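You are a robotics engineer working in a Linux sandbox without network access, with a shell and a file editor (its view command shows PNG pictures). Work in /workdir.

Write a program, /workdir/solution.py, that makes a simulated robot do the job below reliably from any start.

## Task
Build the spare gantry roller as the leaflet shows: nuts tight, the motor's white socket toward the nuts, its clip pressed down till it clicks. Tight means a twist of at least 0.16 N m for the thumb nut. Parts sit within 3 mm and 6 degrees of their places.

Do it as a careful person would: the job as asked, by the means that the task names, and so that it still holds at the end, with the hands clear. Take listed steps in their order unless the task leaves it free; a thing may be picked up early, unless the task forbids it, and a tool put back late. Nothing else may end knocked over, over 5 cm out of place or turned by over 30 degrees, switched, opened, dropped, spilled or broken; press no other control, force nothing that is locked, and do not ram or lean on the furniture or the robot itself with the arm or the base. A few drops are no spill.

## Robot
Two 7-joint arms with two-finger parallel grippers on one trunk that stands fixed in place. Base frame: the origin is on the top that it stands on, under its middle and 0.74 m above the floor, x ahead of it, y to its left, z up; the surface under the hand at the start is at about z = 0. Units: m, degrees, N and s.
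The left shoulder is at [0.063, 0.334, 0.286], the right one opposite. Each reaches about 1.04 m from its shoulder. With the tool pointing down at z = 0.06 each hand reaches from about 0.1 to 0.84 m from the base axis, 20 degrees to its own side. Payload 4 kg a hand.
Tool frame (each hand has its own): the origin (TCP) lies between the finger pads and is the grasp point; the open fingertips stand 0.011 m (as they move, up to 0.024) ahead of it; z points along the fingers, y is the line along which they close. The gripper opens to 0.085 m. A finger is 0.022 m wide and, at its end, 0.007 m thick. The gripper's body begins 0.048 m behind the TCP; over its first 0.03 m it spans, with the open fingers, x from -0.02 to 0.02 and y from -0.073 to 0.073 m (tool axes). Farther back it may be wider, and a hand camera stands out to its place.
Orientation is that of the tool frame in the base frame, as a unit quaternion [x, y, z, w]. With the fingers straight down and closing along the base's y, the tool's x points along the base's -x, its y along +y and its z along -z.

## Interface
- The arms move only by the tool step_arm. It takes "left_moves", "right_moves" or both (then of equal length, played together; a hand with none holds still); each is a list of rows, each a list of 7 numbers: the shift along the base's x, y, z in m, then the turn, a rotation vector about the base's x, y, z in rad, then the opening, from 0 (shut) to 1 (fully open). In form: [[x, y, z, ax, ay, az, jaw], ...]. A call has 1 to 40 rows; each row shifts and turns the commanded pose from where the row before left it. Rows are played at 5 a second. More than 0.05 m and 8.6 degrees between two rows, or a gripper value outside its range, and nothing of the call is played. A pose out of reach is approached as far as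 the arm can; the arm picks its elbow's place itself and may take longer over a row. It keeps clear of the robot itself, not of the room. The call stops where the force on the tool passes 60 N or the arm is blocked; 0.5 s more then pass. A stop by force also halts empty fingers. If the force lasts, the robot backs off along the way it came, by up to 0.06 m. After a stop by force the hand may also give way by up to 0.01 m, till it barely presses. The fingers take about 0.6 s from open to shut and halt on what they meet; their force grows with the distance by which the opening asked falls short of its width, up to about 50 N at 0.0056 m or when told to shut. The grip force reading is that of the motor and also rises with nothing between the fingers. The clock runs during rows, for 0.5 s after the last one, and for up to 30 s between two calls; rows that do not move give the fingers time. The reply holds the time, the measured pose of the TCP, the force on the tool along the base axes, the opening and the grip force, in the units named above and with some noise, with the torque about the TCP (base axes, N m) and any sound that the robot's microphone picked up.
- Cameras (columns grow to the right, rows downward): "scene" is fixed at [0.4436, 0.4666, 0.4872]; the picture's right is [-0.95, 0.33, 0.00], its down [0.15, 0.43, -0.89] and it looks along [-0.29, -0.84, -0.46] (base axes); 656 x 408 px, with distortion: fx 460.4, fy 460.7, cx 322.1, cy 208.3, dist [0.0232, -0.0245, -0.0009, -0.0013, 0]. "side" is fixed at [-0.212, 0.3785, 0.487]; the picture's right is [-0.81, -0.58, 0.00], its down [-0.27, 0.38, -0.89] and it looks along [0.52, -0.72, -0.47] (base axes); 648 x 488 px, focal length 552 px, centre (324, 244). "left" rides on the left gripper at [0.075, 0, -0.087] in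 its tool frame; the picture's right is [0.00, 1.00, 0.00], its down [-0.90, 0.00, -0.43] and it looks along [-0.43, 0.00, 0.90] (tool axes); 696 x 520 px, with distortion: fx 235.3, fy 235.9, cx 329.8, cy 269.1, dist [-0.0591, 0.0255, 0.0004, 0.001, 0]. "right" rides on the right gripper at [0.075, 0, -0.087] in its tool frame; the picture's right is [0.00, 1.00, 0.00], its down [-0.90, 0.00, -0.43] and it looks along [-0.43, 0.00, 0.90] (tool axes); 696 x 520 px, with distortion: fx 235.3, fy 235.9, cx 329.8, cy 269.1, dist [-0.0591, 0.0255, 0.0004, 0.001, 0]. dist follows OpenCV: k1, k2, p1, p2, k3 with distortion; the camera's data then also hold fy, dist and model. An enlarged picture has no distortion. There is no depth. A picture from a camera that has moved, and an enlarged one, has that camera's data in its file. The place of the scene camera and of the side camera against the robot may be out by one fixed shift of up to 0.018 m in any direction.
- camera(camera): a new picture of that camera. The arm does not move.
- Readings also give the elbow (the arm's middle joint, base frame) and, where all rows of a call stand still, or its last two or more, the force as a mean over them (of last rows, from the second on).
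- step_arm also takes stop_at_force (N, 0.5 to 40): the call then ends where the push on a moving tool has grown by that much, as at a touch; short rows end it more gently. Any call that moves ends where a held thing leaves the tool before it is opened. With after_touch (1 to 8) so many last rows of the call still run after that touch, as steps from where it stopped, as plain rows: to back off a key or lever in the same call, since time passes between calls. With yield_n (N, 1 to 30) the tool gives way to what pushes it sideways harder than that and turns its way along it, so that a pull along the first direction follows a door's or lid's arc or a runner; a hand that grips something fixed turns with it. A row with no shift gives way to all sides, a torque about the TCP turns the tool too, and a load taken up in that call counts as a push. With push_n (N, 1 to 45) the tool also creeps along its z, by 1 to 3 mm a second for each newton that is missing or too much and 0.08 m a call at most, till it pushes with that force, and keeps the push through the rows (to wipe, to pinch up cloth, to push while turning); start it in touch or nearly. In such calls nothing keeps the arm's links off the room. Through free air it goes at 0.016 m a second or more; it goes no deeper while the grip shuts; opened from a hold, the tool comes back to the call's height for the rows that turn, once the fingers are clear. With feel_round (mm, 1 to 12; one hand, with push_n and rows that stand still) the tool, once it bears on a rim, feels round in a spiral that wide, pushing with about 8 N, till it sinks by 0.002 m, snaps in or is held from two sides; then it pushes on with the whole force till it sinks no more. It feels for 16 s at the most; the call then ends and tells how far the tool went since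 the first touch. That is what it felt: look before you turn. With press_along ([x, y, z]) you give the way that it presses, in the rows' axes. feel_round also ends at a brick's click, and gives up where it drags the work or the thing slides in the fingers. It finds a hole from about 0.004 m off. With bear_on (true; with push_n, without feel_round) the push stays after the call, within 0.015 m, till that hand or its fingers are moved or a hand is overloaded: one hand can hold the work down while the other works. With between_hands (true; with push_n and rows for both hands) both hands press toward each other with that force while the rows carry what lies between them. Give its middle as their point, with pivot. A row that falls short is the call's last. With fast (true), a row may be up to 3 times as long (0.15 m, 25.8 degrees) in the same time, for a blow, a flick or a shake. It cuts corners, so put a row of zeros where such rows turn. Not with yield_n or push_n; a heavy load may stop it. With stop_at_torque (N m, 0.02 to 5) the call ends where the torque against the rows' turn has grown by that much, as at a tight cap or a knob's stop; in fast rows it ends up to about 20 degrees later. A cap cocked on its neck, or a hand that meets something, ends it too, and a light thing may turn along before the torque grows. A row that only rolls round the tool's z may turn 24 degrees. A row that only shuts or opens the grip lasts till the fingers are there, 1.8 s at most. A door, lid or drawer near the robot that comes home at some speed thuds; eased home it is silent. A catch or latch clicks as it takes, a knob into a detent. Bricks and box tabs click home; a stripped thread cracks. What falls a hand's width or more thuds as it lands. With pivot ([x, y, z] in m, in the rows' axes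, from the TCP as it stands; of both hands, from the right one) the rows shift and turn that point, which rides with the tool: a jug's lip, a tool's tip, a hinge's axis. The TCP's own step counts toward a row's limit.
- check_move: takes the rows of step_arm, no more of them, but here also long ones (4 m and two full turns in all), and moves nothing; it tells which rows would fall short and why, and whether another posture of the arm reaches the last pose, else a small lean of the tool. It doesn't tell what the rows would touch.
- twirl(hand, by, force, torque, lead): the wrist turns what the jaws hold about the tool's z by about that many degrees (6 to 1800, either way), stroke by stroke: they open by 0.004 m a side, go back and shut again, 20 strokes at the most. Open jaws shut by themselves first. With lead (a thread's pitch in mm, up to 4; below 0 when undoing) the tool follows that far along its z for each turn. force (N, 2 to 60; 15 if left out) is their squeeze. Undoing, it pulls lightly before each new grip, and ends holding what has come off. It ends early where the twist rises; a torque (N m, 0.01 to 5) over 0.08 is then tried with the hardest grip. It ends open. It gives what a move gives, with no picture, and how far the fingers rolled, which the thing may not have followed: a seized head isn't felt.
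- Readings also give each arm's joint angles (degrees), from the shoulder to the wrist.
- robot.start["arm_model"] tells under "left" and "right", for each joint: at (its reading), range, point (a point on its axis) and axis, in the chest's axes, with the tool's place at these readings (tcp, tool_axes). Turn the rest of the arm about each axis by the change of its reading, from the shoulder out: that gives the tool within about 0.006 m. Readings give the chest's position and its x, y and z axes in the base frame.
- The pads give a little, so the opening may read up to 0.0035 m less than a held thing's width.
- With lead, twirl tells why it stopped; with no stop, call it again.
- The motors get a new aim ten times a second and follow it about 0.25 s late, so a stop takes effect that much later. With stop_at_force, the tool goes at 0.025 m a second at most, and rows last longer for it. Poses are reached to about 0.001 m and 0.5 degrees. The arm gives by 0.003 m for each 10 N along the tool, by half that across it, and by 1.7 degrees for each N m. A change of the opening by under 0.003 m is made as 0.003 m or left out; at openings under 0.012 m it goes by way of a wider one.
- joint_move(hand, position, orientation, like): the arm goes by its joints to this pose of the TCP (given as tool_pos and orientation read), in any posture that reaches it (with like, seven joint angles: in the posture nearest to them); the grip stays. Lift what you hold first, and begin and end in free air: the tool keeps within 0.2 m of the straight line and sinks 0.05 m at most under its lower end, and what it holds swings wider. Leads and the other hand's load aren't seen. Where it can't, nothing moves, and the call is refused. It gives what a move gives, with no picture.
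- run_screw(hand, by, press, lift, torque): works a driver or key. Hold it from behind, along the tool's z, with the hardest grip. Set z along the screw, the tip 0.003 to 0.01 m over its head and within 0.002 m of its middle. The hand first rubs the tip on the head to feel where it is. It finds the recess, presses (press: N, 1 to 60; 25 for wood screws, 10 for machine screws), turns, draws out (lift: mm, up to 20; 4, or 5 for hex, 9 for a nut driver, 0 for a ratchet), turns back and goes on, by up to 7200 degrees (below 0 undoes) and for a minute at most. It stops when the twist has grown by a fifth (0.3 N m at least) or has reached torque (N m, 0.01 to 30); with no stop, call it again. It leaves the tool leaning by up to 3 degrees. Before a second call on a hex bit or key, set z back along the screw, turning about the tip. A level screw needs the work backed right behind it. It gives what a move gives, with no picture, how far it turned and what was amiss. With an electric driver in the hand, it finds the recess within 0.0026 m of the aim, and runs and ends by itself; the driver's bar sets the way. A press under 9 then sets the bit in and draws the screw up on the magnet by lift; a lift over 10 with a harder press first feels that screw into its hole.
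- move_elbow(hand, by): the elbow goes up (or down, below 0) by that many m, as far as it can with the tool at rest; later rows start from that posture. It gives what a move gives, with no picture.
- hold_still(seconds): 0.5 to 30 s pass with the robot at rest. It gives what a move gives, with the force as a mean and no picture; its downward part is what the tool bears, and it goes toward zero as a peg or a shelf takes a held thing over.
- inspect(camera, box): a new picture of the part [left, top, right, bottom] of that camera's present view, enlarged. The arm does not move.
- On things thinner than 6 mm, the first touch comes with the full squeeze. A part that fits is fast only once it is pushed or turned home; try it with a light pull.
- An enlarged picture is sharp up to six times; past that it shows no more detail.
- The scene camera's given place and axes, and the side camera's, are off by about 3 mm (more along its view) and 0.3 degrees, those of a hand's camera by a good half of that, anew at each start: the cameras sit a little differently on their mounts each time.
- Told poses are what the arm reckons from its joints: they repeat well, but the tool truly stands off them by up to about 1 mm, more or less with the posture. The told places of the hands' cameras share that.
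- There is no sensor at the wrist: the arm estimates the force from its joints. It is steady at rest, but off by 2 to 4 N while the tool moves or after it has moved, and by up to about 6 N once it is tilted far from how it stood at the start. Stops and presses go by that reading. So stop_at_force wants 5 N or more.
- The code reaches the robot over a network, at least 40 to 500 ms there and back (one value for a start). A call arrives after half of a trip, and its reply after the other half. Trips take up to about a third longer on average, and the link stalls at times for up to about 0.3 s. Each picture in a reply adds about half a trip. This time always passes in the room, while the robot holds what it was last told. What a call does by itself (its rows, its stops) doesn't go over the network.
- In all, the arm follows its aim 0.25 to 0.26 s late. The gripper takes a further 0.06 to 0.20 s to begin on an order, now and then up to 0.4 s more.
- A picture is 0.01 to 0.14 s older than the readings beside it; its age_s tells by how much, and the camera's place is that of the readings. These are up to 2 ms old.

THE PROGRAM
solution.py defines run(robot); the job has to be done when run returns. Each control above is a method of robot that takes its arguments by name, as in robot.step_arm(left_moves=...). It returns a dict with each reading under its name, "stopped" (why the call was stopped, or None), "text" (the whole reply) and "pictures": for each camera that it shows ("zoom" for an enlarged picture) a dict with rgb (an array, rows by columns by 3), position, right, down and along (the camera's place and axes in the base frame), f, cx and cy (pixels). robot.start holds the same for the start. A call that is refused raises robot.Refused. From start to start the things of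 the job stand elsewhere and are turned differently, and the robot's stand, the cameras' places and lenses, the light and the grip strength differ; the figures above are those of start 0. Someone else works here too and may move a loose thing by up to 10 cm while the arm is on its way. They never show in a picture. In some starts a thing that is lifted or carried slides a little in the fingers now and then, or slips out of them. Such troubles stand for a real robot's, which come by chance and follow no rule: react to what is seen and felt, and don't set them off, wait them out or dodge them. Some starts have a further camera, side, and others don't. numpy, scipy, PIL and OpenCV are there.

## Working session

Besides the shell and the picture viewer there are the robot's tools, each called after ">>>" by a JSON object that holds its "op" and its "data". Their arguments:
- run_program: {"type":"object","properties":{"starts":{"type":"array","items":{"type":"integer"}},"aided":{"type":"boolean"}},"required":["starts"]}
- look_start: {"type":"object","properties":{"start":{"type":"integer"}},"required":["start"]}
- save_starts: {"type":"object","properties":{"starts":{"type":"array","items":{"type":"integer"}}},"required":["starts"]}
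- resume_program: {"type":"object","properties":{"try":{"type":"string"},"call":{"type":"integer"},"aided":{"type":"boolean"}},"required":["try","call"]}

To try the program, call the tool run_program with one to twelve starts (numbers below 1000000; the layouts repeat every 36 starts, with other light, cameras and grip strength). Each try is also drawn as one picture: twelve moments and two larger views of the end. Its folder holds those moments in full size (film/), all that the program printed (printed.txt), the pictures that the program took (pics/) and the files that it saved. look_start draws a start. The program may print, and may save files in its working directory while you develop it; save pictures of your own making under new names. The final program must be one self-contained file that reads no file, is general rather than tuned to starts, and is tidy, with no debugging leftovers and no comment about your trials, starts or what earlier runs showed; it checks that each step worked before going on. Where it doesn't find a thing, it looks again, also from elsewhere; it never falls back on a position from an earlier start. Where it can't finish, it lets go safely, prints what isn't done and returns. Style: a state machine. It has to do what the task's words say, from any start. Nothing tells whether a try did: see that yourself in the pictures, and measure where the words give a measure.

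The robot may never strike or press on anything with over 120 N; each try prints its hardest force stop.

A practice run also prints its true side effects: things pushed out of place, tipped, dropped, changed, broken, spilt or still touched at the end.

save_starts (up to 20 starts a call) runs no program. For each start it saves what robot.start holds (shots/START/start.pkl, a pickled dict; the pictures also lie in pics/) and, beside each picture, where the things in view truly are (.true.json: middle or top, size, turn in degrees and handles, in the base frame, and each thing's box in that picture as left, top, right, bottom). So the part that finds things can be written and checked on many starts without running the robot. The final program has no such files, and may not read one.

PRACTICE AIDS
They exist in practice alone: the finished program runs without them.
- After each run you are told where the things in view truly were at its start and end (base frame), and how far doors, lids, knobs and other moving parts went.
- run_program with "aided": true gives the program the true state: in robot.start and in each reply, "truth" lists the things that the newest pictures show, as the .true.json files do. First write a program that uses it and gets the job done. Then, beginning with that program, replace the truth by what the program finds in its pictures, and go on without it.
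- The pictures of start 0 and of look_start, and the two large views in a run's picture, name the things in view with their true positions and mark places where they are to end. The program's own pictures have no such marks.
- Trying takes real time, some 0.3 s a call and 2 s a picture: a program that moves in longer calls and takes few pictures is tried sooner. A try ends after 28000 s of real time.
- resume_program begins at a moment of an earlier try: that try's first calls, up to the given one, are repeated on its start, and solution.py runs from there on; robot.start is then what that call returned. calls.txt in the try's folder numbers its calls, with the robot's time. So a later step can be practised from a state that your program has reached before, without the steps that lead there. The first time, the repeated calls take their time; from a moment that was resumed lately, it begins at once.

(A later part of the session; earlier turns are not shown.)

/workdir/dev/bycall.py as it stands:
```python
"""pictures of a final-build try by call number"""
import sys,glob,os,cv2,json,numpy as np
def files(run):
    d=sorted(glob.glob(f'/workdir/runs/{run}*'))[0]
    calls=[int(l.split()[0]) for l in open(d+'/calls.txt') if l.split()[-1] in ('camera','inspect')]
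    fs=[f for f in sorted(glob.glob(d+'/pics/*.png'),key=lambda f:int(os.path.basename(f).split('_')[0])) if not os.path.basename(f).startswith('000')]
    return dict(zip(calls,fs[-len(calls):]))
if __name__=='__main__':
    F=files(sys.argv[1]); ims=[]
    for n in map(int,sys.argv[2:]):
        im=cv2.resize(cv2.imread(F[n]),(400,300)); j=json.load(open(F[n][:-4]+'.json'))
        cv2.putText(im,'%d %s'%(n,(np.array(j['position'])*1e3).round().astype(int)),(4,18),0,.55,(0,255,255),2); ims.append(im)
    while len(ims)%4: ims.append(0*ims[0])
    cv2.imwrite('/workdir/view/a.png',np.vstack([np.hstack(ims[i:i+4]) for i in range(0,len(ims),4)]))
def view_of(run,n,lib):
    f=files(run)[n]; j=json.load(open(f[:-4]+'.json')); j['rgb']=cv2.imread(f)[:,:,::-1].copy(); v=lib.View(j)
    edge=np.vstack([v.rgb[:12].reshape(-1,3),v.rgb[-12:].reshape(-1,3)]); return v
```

```bash
cd /workdir && cat src/g_grips.py
```

```text
# ---------------------------------------------------------------- grips and the leaflet's steps

@dataclass(eq=False)
class Grip:
    pose: np.ndarray    # the tool in the part's frame
    width: float
    opening: float      # the gap on the way in and out
    pitch: float
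    cost: float
    drop: float         # how far over its seat a ring is let go, where the fingers reach below it


def grip(width, tips, yaw=0, pitch=0, cost=0.0, spare=12, drop=0):
    """The fingertips' middle is at tips (mm); the tool leans by pitch about the closing line."""
    pose = turn("z", yaw) @ shift(*np.array(tips) * MM) @ turn("y", pitch) @ POINT_DOWN
    return Grip(pose @ shift(z=-fingertip(width * MM)), width * MM, (width + spare) * MM, pitch, cost, drop * MM)


def leaning_grips(width, lowest, yaws=(0,), pitches=(0, 15, 30, 45), spare=12):
    """Grips that bring the fingers' lowest corner down to one height, close to the part's axis."""
    grips = []
    for yaw, pitch in itertools.product(yaws, sorted({*pitches, *(-pitch for pitch in pitches)})):
        sine, cosine = np.sin(pitch * DEG), np.cos(pitch * DEG)
        x = np.sign(pitch) * (np.interp(abs(pitch), (15, 45), (5, 1.5)) - 11 * abs(cosine))
        grips.append(grip(width, (x, 0, lowest + np.sign(cosine) * 11 * abs(sine)), yaw, pitch, spare=spare))
    return grips


def edge_grips(width, lowest, yaw=0):
    """Grips with the fingers' edges and little room to spare, for a part that lies close to something."""
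    return [grip(width, (x, 0, lowest), yaw, cost=12, spare=7) for x in (7, -7)]


def wall_grips(width, radius, lowest, yaws=(0,)):
    """Grips on the near half of a ring, leaning away from something tall that it has rolled up to."""
    return [grip(width, (side * max(11 * np.cos(pitch * DEG) + 3 - radius, -3), 0, lowest + 11 * np.sin(pitch * DEG)),
                 yaw, side * pitch, 20, spare=8) for yaw in yaws for pitch in (30, 48) for side in (1, -1)]


def laid_down(grips, z=0, way=ON_SIDE):
    """The grips from above for a part that lies this way, about the point z on its axis."""
    return [replace(hold, pose=shift(z=z * MM) @ inverse(way) @ hold.pose, cost=hold.cost + 12) for hold in grips]


def lying_ring_grips(radius, half_height):
    """Grips at 45 degrees, to stand a ring up, and others that only get it out of a tight place."""
    x = min(radius - 9.3, 4)
    z = x - half_height + 0.5
    drop, thickness = max(9.5 - half_height - z, 0), 2 * half_height + 2
    righting = [grip(2 * radius, (-side * x, 0, z), 0, side * 45, 10, drop=drop) for side in (1, -1)]
    by_rim = leaning_grips(2 * radius, -3, pitches=(0, 25)) + edge_grips(2 * radius, -3)
    by_faces = leaning_grips(thickness, -3, (90,), (0, 25)) + edge_grips(thickness, -3, 90)
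    by_half = wall_grips(thickness, radius, max(1.7 - radius, -10), (90, 75, 105))
    return righting + laid_down(by_rim + by_faces + by_half)


GRIPS = {
    SPACER: leaning_grips(16, -3.3) + edge_grips(16, -3.3) + lying_ring_grips(8, 3.5),
    IDLER: leaning_grips(18, -4.5) + edge_grips(18, -4.5) + lying_ring_grips(9, 6),
    WHEEL: leaning_grips(34, -5.5) + edge_grips(34, -3) + lying_ring_grips(17, 7),
    NUT: [grip(28, (0, 0, 3))] + leaning_grips(28, -5, pitches=(15, 30, 45)) + edge_grips(28, 0)
    + [grip(28, (-side * 4.4, 0, 0), 0, side * pitch, 3) for side in (1, -1) for pitch in (45, 135)]
    + laid_down(leaning_grips(28, -3, pitches=(0, 25)), 3) + laid_down(wall_grips(18, 13, -10, (90,)))
    + [grip(17.4, (0, 0, -3), 0, 180, 12)],
    PLATE: leaning_grips(8, 2, (0, 180), spare=16),
    MOTOR: [grip(42, (0, 0, 21 if abs(pitch) < 90 else 27), yaw, pitch, spare=20)
            for yaw in (0, 180) for pitch in range(-135, 136, 15)]
    + [grip(42, (np.sign(pitch) * 10, 0, 20), yaw, pitch, 5, 24) for yaw in (90, 270) for pitch in (45, -45)]
    + [grip(42, (np.sign(pitch) * -3, 0, 15), yaw, pitch, 8, 24) for yaw in (90, 270) for pitch in (65, -65, 90, -90)],
    CLIP: [grip(49.3, (0, 0, 38), 0, 0, 8, 14)] + laid_down(leaning_grips(4, -3, (90, 270), spare=16), CLIP_TOP - 2)
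    + [grip(49.3, (-side * depth, 0, z), 0, side * pitch, 8 * (side > 0), 14) for side in (1, -1)
       for pitch, depth, z in ((45, 0, 38), (65, 3, 36), (90, 6, 36), (115, 3, 40), (135, 0, 44))]
    + [grip(49.3, (0, 0, 40), 0, pitch, 12, 14) for pitch in (135, -135, 180)]
    + laid_down([grip(CLIP_TOP, (0, 0, 16), 0, pitch, spare=14) for pitch in (45, -45, 0)], CLIP_TOP / 2, ON_LEG),
}

DRAG_STANCES = (    # costs and poses of the shut fingertips on a ring's top: flat, on a short edge or on a long one
    [(0.5 * np.hypot(x, y), shift(x * MM, y * MM)) for x in (0, 9, -9) for y in (0, 5, -5)]
    + [(0.2 * lean + 4 + abs(y) / 2, shift(x * MM, y * MM) @ turn("y", -lean) @ shift(-0.011))
       for lean, x in ((25, 4), (25, -4), (45, 0)) for y in (0, 5, -5)]
    + [(12 + y, shift(y=side * y * MM) @ turn("x", side * 45) @ shift(y=-side * 0.007))
       for side in (1, -1) for y in (0, 5)])


def seats(places, height):
    return [shift(x * MM, y * MM, height * MM) for x, y in places]


STEPS = [
    (IDLER, seats(PINS, 37)),
    (SPACER, seats(BOLTS, 21)),
    (WHEEL, seats(BOLTS, 33)),
    (SPACER, seats(BOLTS, 45)),
    (PLATE, seats([(0, 0)], PLATE_TOP)),
    (NUT, seats(BOLTS, PLATE_TOP + 9)),
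    (MOTOR, seats([(SEAT_X, 0)], PLATE_TOP)),
    (CLIP, seats([(SEAT_X, 0)], PLATE_TOP)),
]


def twins(shape, pose):
    """The poses in which the part looks and works just the same."""
    if shape in ROUND and is_upright(pose):
        return [pose @ turn("z", yaw) for yaw in range(0, 360, 15)]
    turned = [pose, pose @ turn("z", 180)] if shape in (*ROUND, CLIP) else [pose]
    return turned + [twin @ ON_HEAD for twin in turned if shape in (WHEEL, IDLER, SPACER)]


def lean_of(tool):
    return np.arccos(np.clip(-tool[2, 2], -1, 1)) / DEG


@dataclass
class Plan:
    part: Part
    hand: Hand
    grip: Grip
    pick: Reach
    place: Reach
    cost: float
    to_seat: bool


class Tactics:
    """Works out which hand takes a part in which grip, so that it can also be set down.

    One of these serves for one decision, since it remembers what it has worked out.
    """

    def __init__(self, planner, hand_costs):
        self.room, self.planner, self.hand_costs = planner.room, planner, hand_costs
        self.known_tools, self.known_reaches = {}, {}

    def shunned(self, tool):
        return sum(15 for failed in self.room.tried if (abs(step_between(failed, tool)) < leeway(15, 15, 12, 25)).all())

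    def tools(self, part, pose, hold, rise, slanting):
        """(cost, tool, hover) for each way that the fingers can get at the part in this pose."""
        clearance = self.room.gauge(part)
        balls = np.vstack([gripper(round(gap / MM))[1][::2] for gap in (hold.opening, hold.width)] + [WRIST_BALLS])
        found = []
        for tool in (twin @ hold.pose for twin in twins(part.shape, pose)):
            if lean_of(tool) < STEEPEST:
                hovers = [(0, shift(z=rise) @ tool)]
                if slanting and lean_of(tool) > 8:
                    hovers.append((2, tool @ shift(z=-rise)))
                cost, hover = min(((extra + self.planner.hand_cost(clearance, tool, hover, balls), hover)
                                   for extra, hover in hovers), key=lambda option: option[0])
                found.append((cost + self.shunned(tool), tool, hover))
        return [option for option in found if np.isfinite(option[0])]

    def reaches(self, hand, part, pose, hold, picking):
        """The ways in which a hand can take the part from a pose, or bring it there."""
        on_jig = self.room.on_jig(pose)
        key = (part, pose.tobytes(), hold, picking)
        if key not in self.known_tools:
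            top = max([BOLT_TIP * MM] + [solid.corners[:, 2].max() for solid in self.room.seated_things()])
            if on_jig and not picking:
                pose = shift(z=hold.drop) @ pose
            rise = top + 0.02 - lowest_point(part.shape, pose) if on_jig else 0.075
            self.known_tools[key] = self.tools(part, pose, hold, rise, not on_jig)
        if (hand, key) not in self.known_reaches:
            clearance = self.room.gauge(part)
            found = [self.planner.reach(hand, clearance, tool, hover, cost)
                     for cost, tool, hover in self.known_tools[key]]
            self.known_reaches[hand, key] = [reach for reach in found if reach]
            if part.shape is NUT and on_jig:
                for reach in self.known_reaches[hand, key]:
                    reach.cost += max(abs(reach.joints[6]) - 50, 0) / 6
        return self.known_reaches[hand, key]

    def transfer(self, part, start, goal, grips, to_seat):
        """The cheapest plan that takes the part from start (None: it is in the hand) to goal, or None."""
        ranked, ends = [], [goal] if start is None else [start, goal]
        for hold in grips:
            leans = [min(lean_of(twin @ hold.pose) for twin in twins(part.shape, pose)) for pose in ends]
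            if max(leans) < STEEPEST:
                ranked += [(hold.cost + 0.15 * sum(leans) + cost, hand, hold) for hand, cost in self.hand_costs.items()]
        best, bound = None, np.inf
        for base, hand, hold in sorted(ranked, key=lambda option: option[0]):
            if base > bound:
                break
            if start is None:
                picks = [Reach(hand.pose, hand.pose, hand.joints, 0)]
            else:
                picks = self.reaches(hand, part, start, hold, True)
            for pick, place in itertools.product(picks, self.reaches(hand, part, goal, hold, False) if picks else ()):
                moving = 0.6 * travel_time(hand.joints, pick.joints) + 0.6 * travel_time(pick.joints, place.joints)
                cost = base + pick.cost + place.cost + moving
                if best is None or cost < best.cost:
                    best, bound = Plan(part, hand, hold, pick, place, cost, to_seat), cost - min(place.cost, 10) - 3
        return best

    def direct(self, part, start, seat):
        """A nut goes to its bolt only in the upright grip, in which it can be turned."""
        return self.transfer(part, start, seat, GRIPS[part.shape][:1 if part.shape is NUT else None], True)

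    def free_spots(self, part):
        """A few bare places on the bench that both arms reach with ease, near the jig and near the part."""
        cells = carry(self.room.jig, grid((-0.12, -0.4), (0.18, 0.45), 0.02)).reshape(-1, 3)
        free = self.room.gauge(part, self.room.unsure, 0.1)(cells[:, None] + (0, 0, 0.008), np.zeros(1))
        costs = norm(cells - part.pose[:3, 3]) + norm(cells - self.room.jig[:3, 3]) - 12 * free
        for hand in self.planner.hands:
            costs += 6 * np.maximum(0, abs(norm((cells - hand.arm.shoulder)[:, :2]) - 0.47) - 0.19)
        costs[free < norm(part.shape.rims[:, :2]).max() + 0.01] = np.inf
        spots = []
        while len(spots) < 3 and np.isfinite(costs.min()):
            spots.append(cells[costs.argmin()])
            costs[norm(cells - spots[-1]) < 0.12] = np.inf
        return spots

    def prospect(self, part, pose, seat):
        """What the way from this pose to the seat will cost; a guess, where it takes a further detour."""
        onward = self.direct(part, pose, seat)
        if onward:
            return onward.cost
        if part.shape is NUT and abs(pose[2, 2]) < 0.5:
            righting = self.transfer(part, pose, shift(*pose[:2, 3]) @ RESTS[NUT][0], GRIPS[NUT], False)
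            if righting:
                return min(righting.cost + 35, 79)
        return (80 if pose[2, 2] > part.pose[2, 2] + 0.5 else 120) + self.planner.dice.uniform(0, 20)

    def detour(self, part, start, seat, grips):
        """A plan that puts the part down where it is easier to take to its seat, or None."""
        shape, stations = part.shape, []
        ups = np.array([twin[2, :3] for twin in twins(shape, part.pose)])
        rests = RESTS[shape] + [rest for rest in FALLEN[shape]
                                if part.pose[2, 2] < -0.5 < rest[2, 2] or (ups @ rest[2, :3]).max() > 0.9]
        for spot, rest in itertools.product(self.free_spots(part), rests):
            poses = [shift(*spot) @ turn("z", yaw) @ rest for yaw in headings(shape, rest, 45)]
            stations += [(self.prospect(part, pose, seat), pose) for pose in poses]
        plans = []
        for cost, pose in sorted(stations, key=lambda station: station[0]):
            plan = self.transfer(part, start, pose, grips, False)
            if plan:
                plan.cost += cost + 15
                plans.append(plan)
            if len(plans) == 4:
                break
        return min(plans, key=lambda plan: plan.cost, default=None)

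    def drag(self, part):
        """A plan to pull the part into the open with the shut fingertips on its top, or None."""
        clearance, balls = self.room.gauge(part), gripper(0)[1]
        body = outline_balls(part.shape, shift(z=0.002) @ part.pose)[:, :3]
        top = max(part.solids(), key=lambda solid: solid.corners[:, 2].max().round(3))
        touch = shift(*top.middle[:2], top.corners[:, 2].max() + 0.001)
        around = raised(top.middle[:2] + circle(top.radius + 0.012, count=16), body[:, 2].min() + 0.002)
        ways = [way for way in raised(circle(0.035, count=16), 0)
                if clearance(body + np.linspace(0.15, 1, 6)[:, None, None] * way, np.zeros(1)).min() > -1.5 * MM]
        ways.sort(key=lambda way: -np.minimum(clearance((around + way)[:, None], np.zeros(1)), 0.003).sum())
        options = []
        for yaw, (cost, stance) in itertools.product(range(0, 360, 30), DRAG_STANCES):
            tool = touch @ turn("z", yaw) @ POINT_DOWN @ stance @ shift(z=-fingertip(0))
            cost += self.planner.hand_cost(clearance, tool, shift(z=0.075) @ tool, balls) + self.shunned(tool)
            options += [(cost + extra, hand, tool) for hand, extra in self.hand_costs.items() if np.isfinite(cost)]
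        for cost, hand, tool in sorted(options, key=lambda option: option[0])[:60]:
            way = next((way for way in ways
                        if np.isfinite(self.planner.hand_cost(clearance, tool, shift(*way) @ tool, balls))), None)
            pick = None if way is None else self.planner.reach(hand, clearance, tool, shift(z=0.075) @ tool, cost)
            if pick:
                hold = Grip(inverse(part.pose) @ tool, 0, 0, 0, 0, 0)
                return Plan(part, hand, hold, pick, replace(pick, tool=shift(*way) @ tool), pick.cost + 160, False)
        return None

    def choose(self, parts, seat):
        """The plan for the first of the parts that is easy to take, else the best there is, or None."""
        plans = []
        for part in parts:
            plans += filter(None, [self.direct(part, part.pose, seat)])
            if plans and plans[-1].cost - plans[-1].place.cost < 12:
                break
        if min((plan.cost for plan in plans), default=np.inf) > 55:
            plans += filter(None, (self.detour(part, part.pose, seat, GRIPS[part.shape]) for part in parts[:3]))
        if min((plan.cost for plan in plans), default=np.inf) > 170:
            plans += filter(None, (self.drag(part) for part in parts[:3] if part.shape in ROUND))
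        return min(plans, key=lambda plan: plan.cost, default=None)
```

```bash
cd /workdir && grep -n -B7 -A3 "TROUBLE in pick" runs/049_start3430/log.txt | cut -c1-330; grep -n "CLIP" src/b_shapes.py; grep -n "^CLIP = " -A12 src/b_shapes.py; cat /tmp/sweep21.txt; sed -n 1,16p src/e_planning.py; sed -n 72,135p src/e_planning.py
```

```text
55-#474 t1040.5 r2108 cpu1.3 step_arm right  2rows d[0. 0. 0.] jaw20.0 -> [378.4  89.6 137.7] F[0.8, -0.6, 3.1] gap19.9 gf0 q[51 38 -3 84  2 57 80]
56-#475 t1043.2 r2110 cpu0.0 joint_move right  -> [380.2 120.5 111.5] F[5.3, -2.4, 0.6] gap19.9 gf0 q[74 59 -1 63 38 85 47] off0
57-#476 t1043.2 r2110 cpu0.0 inspect right
58-locate clip [360.0, 70.2, 25.2, 134.8, 90.1] [-0.3  0.4 -0.7 -0.   0.1 -0.1] sup0.84 col1.00 seen1.00
59-== pick
60-#477 t1046.4 r2112 cpu0.3 step_arm right {'stop_at_force': 8} 17rows d[ -0.2   0.3 -75.8] jaw20.0 -> [380.1 121.5  69.1] F[5.8, -1.8, -0.1] gap19.9 gf0 q[74 63 -1 63 39 82 45] T[0.18, 0.54, -0.16] STOP:stopped in row 11 ( touch
61-#478 t1048.0 r2113 cpu0.0 step_arm right  5rows d[ 0.1  0.  56.6] jaw20.0 -> [380.2 121.4 127.1] F[5.3, -1.2, 1.2] gap19.9 gf0 q[74 58 -1 62 38 86 48]
62:TROUBLE in pick : the fingers met something
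63-== recover
64-== choose
65-plan clip [360.0, 70.2, 25.2, 134.8, 90.1] right pitch -45 cost 172.1 pick 0.1 place 0.1 [  74.   60.   -0.   63.   38.   85. -133.] [ 67.  37.   4. 124. 153.  26.   9.] ASIDE [340.1, 189.7, 9.9, 147.8, 90.0]
--
206-#544 t1218.3 r2243 cpu1.1 step_arm right  2rows d[0. 0. 0.] jaw20.0 -> [273.7  69.3 156. ] F[2.6, -1.7, -0.2] gap19.9 gf0 q[59 29 -3 98  2 54 27]
207-#545 t1221.8 r2245 cpu0.0 joint_move right  -> [250.1  91.8 110.4] F[2.4, -2.2, 0.6] gap19.9 gf0 q[ 77  66  11  49   5 108  21] off2
208-#546 t1221.8 r2245 cpu0.0 inspect right
209-locate clip [300.2, 71.1, 25.2, -89.9, 90.0] [ 0.1  1.4  0.5  0.1 -0.   0.1] sup0.84 col1.00 seen1.00
210-== pick
211-#547 t1225.0 r2247 cpu0.2 step_arm right {'stop_at_force': 8} 17rows d[  0.1   1.3 -74.4] jaw20.0 -> [250.4  93.   69.5] F[1.8, -1.6, 1.6] gap19.9 gf0 q[ 78  69  12  50   4 104  21] T[0.28, 0.26, -0.14] STOP:stopped in row 11 ( touch
212-#548 t1226.6 r2248 cpu0.0 step_arm right  5rows d[-0.  -0.1 56.6] jaw20.0 -> [250.   92.7 127. ] F[2.6, -2.1, 0.9] gap19.9 gf0 q[ 78  64  12  49   5 110  22]
213:TROUBLE in pick : the fingers met something
214-== recover
215-== choose
216-plan clip [300.2, 71.1, 25.2, -89.9, 90.0] right pitch 0 cost 169.0 pick 15.1 place 0.1 [ 62.  31.  -0. 100.  -0.  50.  28.] [ 57.  29.  -0. 102.   0.  49. 123.] ASIDE [300.1, 69.7, 24.6, 0.0, 90.0]
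113:SEAT_X, PLATE_TOP, CLIP_TOP = 47.25, 58.1, 52.3
271:    outer, inner, top, under, half = 24.65, 21.72, CLIP_TOP, 48.7, 9.82
294:PLATE, MOTOR, CLIP = draw_plate(), draw_motor(), draw_clip()
36
12 ok ARMS approach -3 ARMS pick -5 aside-nut [35s]
16 ok drop-nut aside-nut aside-clip ARMS bring -35 ARMS bring -57 ARMS bring -30 [57s]
25 ok drop-wheel aside-plate aside-nut aside-clip ARMS bring -4 ARMS bring -2 ARMS bring -0 [53s]


# ---------------------------------------------------------------- the room and the ways through it

MAST = [prism(circle(51, count=24), 0, 42), prism(circle(47, count=12), 42, 88), box(-112, 73, -28, 28, 85, 115),
        Solid(np.vstack([raised(rectangle(-10, 28, -16, 16), 110), raised(rectangle(-230, -180, -16, 16), 900)]) * MM)]
SHOULDER = Solid(np.vstack([raised(circle(radius, count=12), z)
                            for radius, z in ((58, 235), (64, 241), (64, 332), (58, 338))]) * MM)
ARM_BASES = [solid.moved(shift(0.06, y)) for y in (0.33, -0.33)
             for solid in (prism(circle(47, count=12), 0, 235), SHOULDER, box(-58, -30, -25, 25, 0, 100))]
NEXT_WORKPLACE = box(170, 600, 560, 1300, 0, 300)
STEEPEST = 52    # degrees that the tool may lean from upright
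SWEEP = 125      # degrees that it may roll to either side while it turns a nut


@dataclass(eq=False)
                    near = np.minimum(near, self.clutter.query(points[low], distance_upper_bound=reach)[0] - 0.002)
                berth = distance_to(wobbly, points[low], 2 * reach + 0.002) - sizes[low] - 0.002
                free[low] = np.min([free[low], near - sizes[low], berth / 2], axis=0)
            return np.minimum(free, cap).reshape(centres.shape[:-1]).min(-1)

        return clearance


@dataclass
class Reach:
    """A way to bring the tool to a pose: by the joints to the hover, then straight on."""
    tool: np.ndarray
    hover: np.ndarray
    joints: np.ndarray
    cost: float


def travel_time(start, end):
    return abs(np.asarray(end) - start).max(-1) / 20 + abs(np.asarray(end) - start).sum(-1) / 200


def outline_balls(shape, pose):
    points = np.vstack([shape.rims[::3, :3], *(solid.corners[::2] for solid in shape.solids)])
    return raised(carry(pose, points), 0)


class Planner:
    """Chooses postures and routes, and keeps the idle arm out of the way. Costs are in seconds."""

    def __init__(self, room, hands):
        self.room, self.hands = room, hands
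        self.dice = np.random.default_rng(0)
        self.working = hands[1]

    def other(self, hand):
        return next(other for other in self.hands if other is not hand)

    def change_cost(self, hand):
        return 6 * (hand is not self.working) + 10 * (not hand.calibrated)

    def hand_cost(self, clearance, tool, hover, balls):
        """The cost of the tool's straight way from the hover; infinite where it would touch."""
        way = hover[:3, 3] - tool[:3, 3]
        centres = carry(tool, balls[:, :3])
        if (centres[:, 2] - balls[:, 3] * 1.1).min() < 0.5 * MM:
            return np.inf
        free = clearance(centres + np.array([0, 0.15, 0.35, 0.65, 1])[:, None, None] * way, balls[:, 3]).min()
        return np.inf if free < 0.7 * MM else 6 * max(0.0, 1 - free / 0.012) + 25 * max(0.0, 1 - free / 0.004) ** 2

    def reach(self, hand, clearance, tool, hover, cost=0.0):
        """The arm's best posture for a straight way between hover and tool, or None."""
        arm = hand.arm
        low, swivel = arm.postures(tool)
        if not len(low):
            return None
        high, reached = arm.solve(low, hover)
        slack = np.minimum(arm.slack(low), arm.slack(high))
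        free = clearance(*arm.balls(np.vstack([low, high]), WRIST_BALLS[3:7])).reshape(2, -1).min(0)
        costs = swivel / 25 + np.maximum(0, 14 - slack) ** 2 / 12 + 12 * (1 - free / 0.04) ** 2
        costs[~reached | (slack < 1.5) | (free < 0.002)] = np.inf
        best = (costs + 0.3 * travel_time(hand.joints, high)).argmin()
        return Reach(tool, hover, high[best], cost + costs[best]) if np.isfinite(costs[best]) else None

    def quickest(self, options, rise=0.0, tries=12):
```

```bash
cd /workdir && grep -n "class Fit" -A16 src/c_vision.py; grep -n "^def fit" -A48 src/c_vision.py; grep -n "^def pin_down" -A22 src/*.py; grep -n "^def distance_to" -A18 src/*.py; sed -n 268,294p src/b_shapes.py; grep -n -B3 "seen0.[45]" runs/049_start3430/log.txt | cut -c1-100; sed -n 1,200p dev/mc2.py
```

```text
183:class Fit:
184-    pose: np.ndarray
185-    support: float = 0.0    # share of the expected edges that the pictures show
186-    colour: float = 0.0     # share of the patches that have the expected colour
187-    seen: float = 0.0       # share of the thing's edges that lie in plain view
188-    bonus: float = 0.0
189-
190-    @property
191-    def score(self):
192-        return self.support * (0.4 + 0.6 * self.colour) * min(1.0, 0.4 + self.seen) + self.bonus
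193-
194-
195-def leeway(sideways, vertical, tilt, yaw):
196-    """How far a fit may be expected to move a pose, from millimetres and degrees."""
197-    return np.array([sideways * MM, sideways * MM, vertical * MM, tilt * DEG, tilt * DEG, yaw * DEG])
198-
199-
200:def fit(views, shape, guess, slack, reaches, blockers=()):
201-    """Pulls the shape's edges onto the pictures' edges, within ever smaller reaches (mm)."""
202-    pose, matches, seen = guess, [], 0.0
203-    for reach in np.array(reaches) * MM:
204-        matches, seen = [], 0.0
205-        for view in views:
206-            points, tangents, weights = shape.edges(pose, view.eye)
207-            world = carry(pose, points)
208-            keep = view.inside(view.project(world), 4)
209-            keep &= ~hidden(world, view.eye, [*view.blockers, *blockers], -0.3 * MM)
210-            if keep.sum() >= 8:
211-                seen = max(seen, weights[keep].sum() / weights.sum())
212-                matches.append((view, points[keep], weights[keep],
213-                                *view.match(world[keep], tangents[keep] @ pose[:3, :3].T, reach)))
214-        for _ in range(3):
215-            stiffness = np.diag(slack ** -2.0)
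216-            pull = stiffness @ step_between(pose, guess)
217-            for view, points, weights, places, across, trust in matches:
218-                world = carry(pose, points)
219-                pixels = view.project(world)
220-                size = view.pixel_size(pose[:3, 3])
221-                gaps = ((places - pixels) * across).sum(1) * size
222-                slopes = ((view.project(world + 1e-5 * np.eye(3)[:, None]) - pixels) * across).sum(2).T * size / 1e-5
223-                slopes = np.c_[slopes, np.cross(world - pose[:3, 3], slopes)]
224-                spread = max(reach / 3, size / 2)
225-                firmness = weights * trust / (spread ** 2 + gaps ** 2) * min(1, 60 / len(points))
226-                stiffness += slopes.T @ (slopes * firmness[:, None])
227-                pull += slopes.T @ (firmness * gaps)
228-            pose = nudged(pose, np.linalg.solve(stiffness, pull))
229-    if not matches:
230-        return Fit(guess)
231-    shown, expected, colours = 0.0, 0.0, []
232-    for view, points, weights, places, across, trust in matches:
233-        size = view.pixel_size(pose[:3, 3])
234-        gaps = ((places - view.project(carry(pose, points))) * across).sum(1) * size
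235-        shown += (weights * trust * np.exp(-0.5 * (gaps / np.hypot(0.25 * MM, 0.6 * size)) ** 2)).sum()
236-        expected += weights.sum()
237-        spots, wanted = shape.colours(pose, view.eye, [*view.blockers, *blockers])
238-        pixels = view.project(carry(pose, spots))
239-        keep = view.inside(pixels)
240-        if keep.any():
241-            colours += list(view.colours_at(pixels[keep], 0.5 * MM / size)[np.arange(keep.sum()), wanted[keep]])
242-    return Fit(pose, shown / expected, np.mean(colours) if colours else 0.5, seen)
src/f_bench.py:217:def pin_down(view, shape, guess, reach, blockers=()):
src/f_bench.py-218-    """The best fit of a part that lies within reach of the guess, about as the guess has it."""
src/f_bench.py-219-    grain = max(shape.pitch * MM / 3, view.pixel_size(guess[:3, 3]))
src/f_bench.py-220-
src/f_bench.py-221-    def fit_among(yaws):
src/f_bench.py-222-        poses = [nudged(guess, np.array([0, 0, 0, 0, 0, yaw * DEG])) for yaw in yaws]
src/f_bench.py-223-        pose = search([view], shape, poses, reach, grain, blockers)[0][1]
src/f_bench.py-224-        if shape is PLATE:
src/f_bench.py-225-            return loose_fit(view, shape, pose, blockers, (0, 11), 10)
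src/f_bench.py-226-        reaches = np.array([2, 1.2, 0.7]) * grain / MM
src/f_bench.py-227-        return rated(view, shape, fit([view], shape, pose, leeway(3, 1.5, 0.6, 6), reaches, blockers))
src/f_bench.py-228-
src/f_bench.py-229-    if shape is MOTOR and has_tipped(shape, guess):
src/f_bench.py-230-        flat = fit_among((-6, -3, 0, 3, 6))
src/f_bench.py-231-        return max([flat, rolled_fit(view, flat.pose, blockers)],
src/f_bench.py-232-                   key=lambda found: found.score + 0.5 * socket_light(view, found.pose))
src/f_bench.py-233-    if has_tipped(shape, guess):
src/f_bench.py-234-        return best_of(fit_among(yaw + np.array([-6, 0, 6])) for yaw in headings(shape, guess, 18))
src/f_bench.py-235-    if shape in ROUND:
src/f_bench.py-236-        return fit_among(headings(shape, guess, 6))
src/f_bench.py-237-    quarters = (0, 90, 180, 270) if shape is MOTOR else (0,)
src/f_bench.py-238-    return fit_among([quarter + yaw for quarter in quarters for yaw in (-6, -3, 0, 3, 6)])
src/f_bench.py-239-
src/a_geometry.py:156:def distance_to(solids, points, cap):
src/a_geometry.py-157-    """Distance from each point to the nearest solid, at most cap."""
src/a_geometry.py-158-    result = np.full(len(points), float(cap))
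src/a_geometry.py-159-    for solid in solids:
src/a_geometry.py-160-        close = np.flatnonzero(((points - solid.middle) ** 2).sum(1) < (solid.radius + cap) ** 2)
src/a_geometry.py-161-        if len(close):
src/a_geometry.py-162-            result[close] = np.minimum(result[close], solid.distance(points[close]))
src/a_geometry.py-163-    return result
def draw_clip():
    """Origin between the tips of the legs, z toward the bridge, y from leg to leg."""
    clip = Shape("clip", 2)
    outer, inner, top, under, half = 24.65, 21.72, CLIP_TOP, 48.7, 9.82
    clip.solids += [box(-half, half, inner, outer, 0, top), box(-half, half, -outer, -inner, 0, top),
                    box(-half, half, -outer, outer, under, top)]
    for x, side in itertools.product((1, -1), repeat=2):
        flank = (x, 0, 0)
        clip.line((x * half, side * outer, 3), (x * half, side * outer, top - 3), flank, (0, side, 0), 0.4)
        clip.line((x * half, side * inner, 3), (x * half, side * inner, under - 3), flank, (0, -side, 0), 0.4)
        clip.line((x * half, side, top), (x * half, side * (outer - 3), top), flank, (0, 0, 1), 0.4)
        clip.line((x * half, 0, under), (x * half, side * 19, under), flank, (0, 0, -1), 0.4)
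        clip.paint(BLUE, [(x * half, side * 23.2, z) for z in (6, 18, 30, 42)] + [(x * half, side * 10, 50.2)], flank)
        clip.paint(BLUE, [(x * 5, side * outer, z) for z in (10, 40)], (0, side, 0))
        clip.paint(BLUE, [(x * 5, side * inner, z) for z in (10, 30)], (0, -side, 0))
        clip.paint(BLUE, [(x * 5, side * y, top) for y in (6, 18)], (0, 0, 1))
        bevel = (0, side * 0.7, 0.7)
        clip.line((x, side * outer, top - 2.2), (x * 9, side * outer, top - 2.2), (0, side, 0), bevel, 0.3)
        clip.line((x, side * (outer - 2.2), top), (x * 9, side * (outer - 2.2), top), (0, 0, 1), bevel, 0.6)
        clip.line((x, side * 23.2, 0), (x * 9, side * 23.2, 0), (0, side, 0.1), (0, -side, 0.1))
    return clip


BOARD, BASE = draw_board(Shape("board", 4)), draw_base(Shape("base", 3))
JIG, LEAFLET = draw_base(draw_board(Shape("jig", 4))), draw_leaflet()
SPACER, IDLER, WHEEL, NUT = draw_spacer(), draw_idler(), draw_wheel(), draw_nut()
PLATE, MOTOR, CLIP = draw_plate(), draw_motor(), draw_clip()
41-#468 t1020.0 r2093 cpu1.0 step_arm right  2rows d[0. 0. 0.] jaw20.0 -> [379.3  87.7 155.3] F[1.2,
42-#469 t1022.7 r2095 cpu0.0 joint_move right  -> [379.9 120.4 110.1] F[4.9, -3.9, 0.5] gap19.9 gf0 
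43-#470 t1022.7 r2095 cpu0.0 inspect right
44:locate clip [397.3, 107.8, 26.8, 135.0, 90.5] [  37.2   38.1    2.2 -127.   126.9   -0. ] sup0.88
--
66-== approach
67-#479 t1058.9 r2120 cpu1.0 joint_move right  -> [379.8 121.2 111.2] F[2.9, -1.8, -0.6] gap19.9 gf0
68-#480 t1058.9 r2121 cpu0.0 inspect right
69:locate clip [398.4, 106.5, 26.9, 135.1, 90.3] [  38.4   36.3    1.7 -126.9  127.1    0.1] sup0.89
"""the whole state machine on a kinematic mock, vision stubbed: python dev/mc2.py SEED DROPRATE STARTS.."""
from mc import *
import types,io,contextlib as cl,traceback,lib
class Mock(Fake):
    def step_arm(s,**k):
        j=s.job; h=j.hands['right_moves' in k]; n=h.name; touch=s.state=='insert' and j.plan.to_seat and j.plan.part.shape is NUT
        if touch: k[n+'_moves']=h.rows(h.order,shift(z=NUT_TRAVEL)@j.goal@inverse(j.in_hand),.005)
        r=Fake.step_arm(s,**k); jaw=r[n+'_finger_gap']
        if touch: r['stopped']='as much as was asked'
        if j.plan and h is j.plan.hand and (j.in_hand is not None or j.unfinished==j.revisit) and jaw<j.plan.grip.width:
            r[n+'_finger_gap']=j.plan.grip.width+(s.rng.uniform(-.0006,.0006) if j.unfinished==j.revisit and j.turned>1990 else 0)
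        r[n+'_wrist_torque']=[0,0,.3]
        if k.get('push_n',0)>=25: r['text']='heard: snap'
        q=r[n+'_joint angles']
        if h.arm.slack(q)<0: s.notes.append('LIMIT %s %s'%(s.state,q.round()))
        s.check(h,q); return r
    def joint_move(s,hand,position,orientation,like):
        j=s.job; h=j.hands[hand=='right']; r=Fake.joint_move(s,hand,position,orientation,like)
        for q in np.linspace(h.joints,like,6)[1:]: s.check(h,q)
        if j.in_hand is not None and h is j.plan.hand and s.rng.random()<s.rate:
            s.dropped=(j.plan.part,np.array(position)); r[hand+'_finger_gap']=0; r['stopped']='the held thing left the tool'
        return r
    def check(s,h,q):
        j=s.job; o=j.planner.other(h); c,r=h.arm.balls(q[None],WRIST_BALLS)
        d=(distance_to(o.arm.solids(o.joints),c[0],.2)-r).min()
        if d<0.0: s.notes.append('ARMS %s %.0f'%(s.state,d*1e3))
def whole(n,seed,rate):
    rng=np.random.default_rng(seed*100+n); import mc; mc.Fake=Mock; j=setup(n,rng); f=j.link.robot
    f.rng,f.rate,f.notes,f.state,f.dropped=rng,rate,[],'',None; L=j.lookout; room=j.room; truth=list(room.parts)
    j.planner.dice=np.random.default_rng(seed); ns=types.SimpleNamespace
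    def calibrate(hand):
        L.picture=lambda *a,**k: ns(pose=hand.pose@hand.camera)
        keep=lib.search,lib.fit; lib.search=lambda *a:[(1,room.jig)]; lib.fit=lambda *a:ns(support=1,pose=room.jig)
        try: Lookout.calibrate(L,hand)
        finally: lib.search,lib.fit=keep
    L.calibrate=calibrate
    L.locate=lambda h,p: ns(score=1,pose=p.pose)
    L.in_fingers=lambda h,s,i: ns(support=1,pose=i)
    L.jig_from=lambda h,held: room.jig
    L.shows_seated=lambda h,p,seat: f.dropped is None and rng.random()>.1
    L.on_bolt=lambda *a: None if f.dropped else 0.0
    L.caught=lambda *a: None
    def look_around(cells,weights,shapes,height=.35,fallen=False):
        hand,reach=L.station(cells,weights,height); L.take_up(hand); j.planner.travel(hand,reach)
        v=hand.viewpoint(hand.pose); v.blockers=[]; L.stations.append(v.eye); weights[overlooks(v,cells)]*=.1
        if f.dropped:
            p,at=f.dropped; f.dropped=None; sh=p.shape
            for _ in range(200):
                rests=RESTS[sh]+FALLEN[sh]; p.pose=shift(*at[:2]+rng.normal(size=2)*.07)@turn('z',rng.uniform(0,360))@rests[rng.integers(len(rests))]
                local=(inverse(room.jig)@p.pose)[:2,3]
                if room.gauge(p)(outline_balls(sh,p.pose)[None,:,:3],np.zeros(1))[0]>.001 and (local>(-.26,-.55)).all() and (local<(.35,.5)).all(): break
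            f.notes.append('drop-%s'%sh.name)
        room.parts+= [p for p in truth if p not in room.parts]
        return []
    L.look_around=look_around
    j.surveyed=True; state=j.survey; lib.map_clutter=lambda v,r:r.clutter
    real=j.work; out=io.StringIO(); count=0
    with cl.redirect_stdout(out):
        while state:
            f.state=state.__name__; count+=1
            if state==j.give_up: f.notes.append('GAVEUP '+str([xyy(p.pose)+[round(lean_of(p.pose@ON_HEAD))] for p in truth if p.shape is j.todo[0][0] and not p.seated]))
            if state==j.approach and not j.plan.to_seat: f.notes.append('aside-'+j.plan.part.shape.name)
            if state==j.drag: j.plan.part.pose=shift(*(j.plan.place.tool-j.plan.pick.tool)[:2,3])@j.plan.part.pose; f.notes.append('dragged')
            try:
                try: state=state()
                except Trouble as t:
                    if 'left the tool' not in str(t) and 'on its seat' not in str(t) and 'off its bolt' not in str(t): f.notes.append('<%s: %s>'%(f.state,t))
                    j.setbacks+=1; state=j.recover if j.setbacks<=PATIENCE else j.give_up
            except Exception: f.notes.append('CRASH '+' '.join(traceback.format_exc().split('\n')[-5:])[-220:]); break
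    notes=[(k,len(list(g))) for k,g in itertools.groupby(f.notes)]
    return ('ok ' if not j.todo else 'FAIL ')+' '.join(k+('*%d'%c if c>1 else '') for k,c in notes)
if __name__=='__main__':
    for n in map(int,sys.argv[3:]):
        t=time.time(); s=whole(n,int(sys.argv[1]),float(sys.argv[2])); print(n,s,'[%.0fs]'%(time.time()-t),flush=True)
```

```bash
cd /workdir && python dev/bycall.py 049_start3430 470 476 480 546; (SRC=src_047 timeout 300 python dev/mc2.py 21 0.05 16 | cut -c1-200); grep -n "^def rated" -A16 src/f_bench.py; sed -n 135,330p src/e_planning.py
```

```text
16 ok drop-nut aside-nut aside-clip ARMS bring -35 ARMS bring -57 ARMS bring -30 [56s]
183:def rated(view, shape, found):
184-    """A part on its side shows few edges, which other things mimic; so its socket or its surroundings count too."""
185-    if shape is MOTOR and has_tipped(shape, found.pose):
186-        found.bonus = 0.5 * min(socket_light(view, found.pose), 0.3) - 0.08
187-    elif has_tipped(shape, found.pose):
188-        found.bonus = (1.2 * stands_out(view, shape, found.pose) - 1) * found.colour
189-    return found
190-
191-
192-def loose_fit(view, shape, pose, blockers, lifts, tilt):
193-    """The best fit from starts at other heights along the line of sight, level and tilted all ways."""
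194-    leans = np.vstack([(0, 0), circle(tilt, count=5)])
195-    sight = (pose[:3, 3] - view.eye) / (pose[2, 3] - view.eye[2])
196-    starts = [nudged(pose, np.r_[lift * MM * sight, lean * DEG, 0]) for lift in lifts for lean in leans]
197-    reaches = np.array([2, 1.3, 0.8, 0.5]) * shape.pitch
198-    best = best_of(fit([view], shape, start, leeway(8, 8, 8, 8), reaches, blockers) for start in starts)
199-    return rated(view, shape, fit([view], shape, best.pose, leeway(5, 5, 5, 5), (1.5, 1, 0.7), blockers))
    def quickest(self, options, rise=0.0, tries=12):
        """Of (cost, hand, tool) options, the best hand and reach; the tool comes down by rise from a free place."""
        clearance, balls, found = self.room.gauge(), gripper(85)[1], []
        for cost, hand, tool in sorted(options, key=lambda option: option[0]):
            hover = shift(z=rise) @ tool
            if clearance(carry(hover, balls[None, :, :3]), balls[:, 3])[0] > 0.02:
                reach = self.reach(hand, clearance, tool, hover, cost + self.dice.uniform(0, 1))
                if reach:
                    found.append((reach.cost + travel_time(hand.joints, reach.joints), hand, reach))
            if len(found) == tries:
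                break
        if not found:
            raise Trouble("no arm can get there")
        return min(found, key=lambda option: option[0])[1:]

    def roll_range(self, hand, nut, tool, gap):
        """How far the open hand may roll back and onward from the tool's pose, in degrees."""
        arm, idle = hand.arm, self.other(hand)
        clearance = self.room.gauge(nut, idle.arm.solids(idle.joints))
        middle = arm.rolled(hand.joints, tool, np.linspace(spin_to(tool, hand.pose), 0, 15))[-1]
        ends = []
        for rolls in (np.arange(0, -SWEEP - 1, -5), np.arange(0, SWEEP + 1, 5)):
            postures = arm.rolled(middle, tool, rolls)
            free = ((arm.slack(postures, (8, 8, 8, 0, 8, 4, 8)) > 0)
                    & (clearance(*arm.balls(postures, WRIST_BALLS)) > 0.008)
                    & (clearance(*arm.balls(postures, gripper(round(gap / MM))[1])) > 2 * MM))
            ends.append(rolls[1:][np.logical_and.accumulate(free[1:])].tolist())
        return min(ends[0], default=0), max(ends[1], default=0)

    def passable(self, hand, clearance, balls, start, end):
        """Whether the joints' straight way is one the robot takes, and clear of everything."""
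        places = hand.arm.chain(np.linspace(start, end, 12))[0][:, 7]
        line = unit(places[-1] - places[0])
        along = np.clip((places - places[0]) @ line, 0, norm(places[-1] - places[0]))
        if norm(places - places[0] - np.outer(along, line)).max() > 0.18:
            return False
        if places[:, 2].min() < places[[0, -1], 2].min() - 0.04:
            return False
        count = int(max(norm(np.diff(places, axis=0)).sum() / 0.012, abs(end - start).max() / 6)) + 3
        centres, radii = hand.arm.balls(np.linspace(start, end, count), balls)
        free = np.minimum(clearance(centres, radii), (centres[..., 2] - radii).min(1))
        steps = np.arange(count)
        wanted = np.minimum(free[0] + 0.002 * steps, free[-1] + 0.002 * steps[::-1]) - 0.002
        return bool((free >= np.minimum(wanted, 0.012)).all())

    def route(self, hand, goal, clearance, balls, roundabout=False):
        """Postures that lead from the present one to the goal, or None."""
        arm, start = hand.arm, hand.joints

        def passable(a, b):
            return self.passable(hand, clearance, balls, a, b)

        def lifted(joints, rise):
            above, reached = arm.solve(joints[None], shift(z=rise) @ arm.tool_pose(joints))
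            return [above[0]] if reached[0] and arm.slack(above[0]) > 2 else []

        if not roundabout and passable(start, goal):
            return [goal]
        outward, inward = [[start]], [[goal]]
        for rise in (0.04, 0.1, 0.18):
            outward += [[start, via] for via in lifted(start, rise) if passable(start, via)]
            inward += [[via, goal] for via in lifted(goal, rise) if passable(via, goal)]
            for out, back in sorted(itertools.product(outward, inward), key=lambda pair: len(pair[0] + pair[1])):
                if not roundabout and len(out + back) > 2 and passable(out[-1], back[0]):
                    return out[1:] + back
        scatter = self.dice.normal(size=(800, 7)) * self.dice.uniform(5, 35, (800, 1))
        vias = start + self.dice.uniform(0.1, 0.9, (800, 1)) * (goal - start) + scatter
        vias = vias[arm.slack(vias) > 4]
        vias = vias[(arm.chain(vias)[0][:, 7, 2] > 0.15) & (clearance(*arm.balls(vias, balls[::4])) > 0.025)]
        costs = travel_time(start, vias) + travel_time(goal, vias) + self.dice.uniform(0, 2, len(vias))
        for via in vias[np.argsort(costs)][:80]:
            outward.sort(key=lambda out: len(out) + travel_time(out[-1], via))
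            inward.sort(key=lambda back: len(back) + travel_time(back[0], via))
            out = next((out + [via] for out in outward[:4] if passable(out[-1], via)), None)
            back = next(([via] + back for back in inward[:4] if passable(via, back[0])), None)
            if out and back:
                return out[1:] + back[1:]
            outward += filter(None, [out])
            inward += filter(None, [back])
        return self.explore(hand, outward, [back[::-1] for back in inward], clearance, balls)

    def explore(self, hand, outward, backward, clearance, balls):
        """Grows the ways from the start and from the goal toward random postures until two meet; a route or None."""
        def grown(ways, target):
            way = min(ways, key=lambda way: norm((way[-1] - target) * (3, 3, 2, 2, 1, 1, 0.3)))
            for step in np.linspace(way[-1], target, int(abs(target - way[-1]).max() / 25) + 2)[1:]:
                centres, radii = hand.arm.balls(step, balls)
                if (hand.arm.slack(step) < 4 or centres[..., 2].min() < 0.08 or clearance(centres, radii)[0] < 0.015
                        or not self.passable(hand, clearance, balls, way[-1], step)):
                    break
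                way = way + [step]
                ways.append(way)
            return way

        ends = np.array([outward[0][0], backward[0][0]])
        for count, target in enumerate(self.dice.uniform(ends.min(0) - 50, ends.max(0) + 50, (500, 7))):
            meeting = grown(outward if count % 2 else backward, target)[-1]
            out, back = grown(outward, meeting), grown(backward, meeting)
            if np.allclose(out[-1], back[-1]):
                route, rest = out[:1], out[1:] + back[-2::-1]
                while rest:
                    leap = next((index for index in range(len(rest) - 1, 0, -1)
                                 if self.passable(hand, clearance, balls, route[-1], rest[index])), 0)
                    route, rest = route + [rest[leap]], rest[leap + 1:]
                return route[1:]
        return None

    def stride(self, hand, joints, pose=None, splits=3):
        """One move by the joints; where the robot refuses it, the same way in two halves."""
        try:
            hand.swing(hand.arm.tool_pose(joints) if pose is None else pose, joints)
        except Refusal:
            if not splits:
                raise
            self.stride(hand, (hand.joints + joints) / 2, None, splits - 1)
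            self.stride(hand, joints, pose, splits - 1)

    def follow(self, hand, route, last_pose=None):
        for joints in route[:-1]:
            self.stride(hand, joints)
        self.stride(hand, route[-1], last_pose)

    def make_way(self, idle, busy, postures, margin):
        """Parks the idle arm where the busy one, in all those postures, stays a margin off."""
        centres, radii = busy.arm.balls(postures, gripper(85)[1][::12])
        swept = cKDTree(centres.reshape(-1, 3))
        balls = gripper(85)[1]

        def room_left(joints):
            own, sizes = idle.arm.balls(joints, balls[::12])
            return (swept.query(own[:, 1:])[0] - sizes[1:]).min(1) - radii.max()

        if room_left(idle.joints)[0] > margin:
            return
        spread = self.dice.uniform(0.3, 1.3, (1500, 1)) * (45, 35, 20, 30, 15, 20, 0)
        spots = np.clip(idle.joints + self.dice.normal(size=(1500, 7)) * spread, *(idle.arm.limits + (14, -14)).T)
        places = idle.arm.chain(spots)[0]
        spots = spots[(places[:, 3:, 2].min(1) > 0.3) & (places[:, 3:, 0].min(1) > -0.1)]
        spots = spots[self.room.gauge(cap=0.06)(*idle.arm.balls(spots, balls[::12])) > 0.04]
        costs = travel_time(idle.joints, spots) - 60 * np.minimum(room_left(spots), margin + 0.12)
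        clearance = self.room.gauge(extra=busy.arm.solids(busy.joints))
        for spot in spots[np.argsort(costs)][:8]:
            route = self.route(idle, spot, clearance, balls)
            if route:
                return self.follow(idle, route)
        self.back_away(idle, clearance, balls)

    def back_away(self, hand, clearance, balls):
        """A short straight move into the freest space above the hand."""
        arm, start, ways = hand.arm, hand.joints, 0.07 * STAR[STAR[:, 2] > 0.1]
        ends = np.vstack([arm.solve(start[None], shift(*way) @ hand.order)[0] for way in ways])
        free = np.array([clearance(*arm.balls(start + share * (ends - start), balls)) for share in (0.15, 0.4, 0.7, 1)])
        merit = np.where((free.min(0) > 0) & (arm.slack(ends) > 2), free.sum(0) + 0.1 * ways[:, 2], -1)
        if merit.max() > 0:
            hand.move((shift(*ways[merit.argmax()]) @ hand.order, 0.02))

    def travel(self, hand, reach, load=None, in_hand=None, later=()):
        """Brings the hand to the reach's hover; load is the part that it holds, at in_hand."""
        balls = gripper(round(hand.gap / MM))[1]
        if load is not None:
            balls = np.vstack([balls, outline_balls(load.shape, in_hand)])
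        idle = self.other(hand)
        low = hand.arm.solve(reach.joints[None], reach.tool)[0]
        stops = [hand.joints, reach.joints, low[0], *later]
        postures = np.vstack([np.linspace(a, b, 8) for a, b in zip(stops, stops[1:])])
        for attempt in range(3):
            with contextlib.suppress(Refusal):
                self.make_way(idle, hand, postures, (0.02, 0.07, 0.12)[attempt])
            clearance = self.room.gauge(load, idle.arm.solids(idle.joints))
            route = self.route(hand, reach.joints, clearance, balls, roundabout=attempt == 2)
            with contextlib.suppress(Refusal):
                if route:
                    return self.follow(hand, route, reach.hover)
            if hand.pose[2, 3] < 0.25:
                self.back_away(hand, clearance, balls)
        raise Trouble(f"no clear route for the {hand.name} arm")Traceback (most recent call last):
  File "/workdir/dev/bycall.py", line 11, in <module>
    im=cv2.resize(cv2.imread(F[n]),(400,300)); j=json.load(open(F[n][:-4]+'.json'))
                             ~^^^
KeyError: 470
```

View /workdir/view/a.png

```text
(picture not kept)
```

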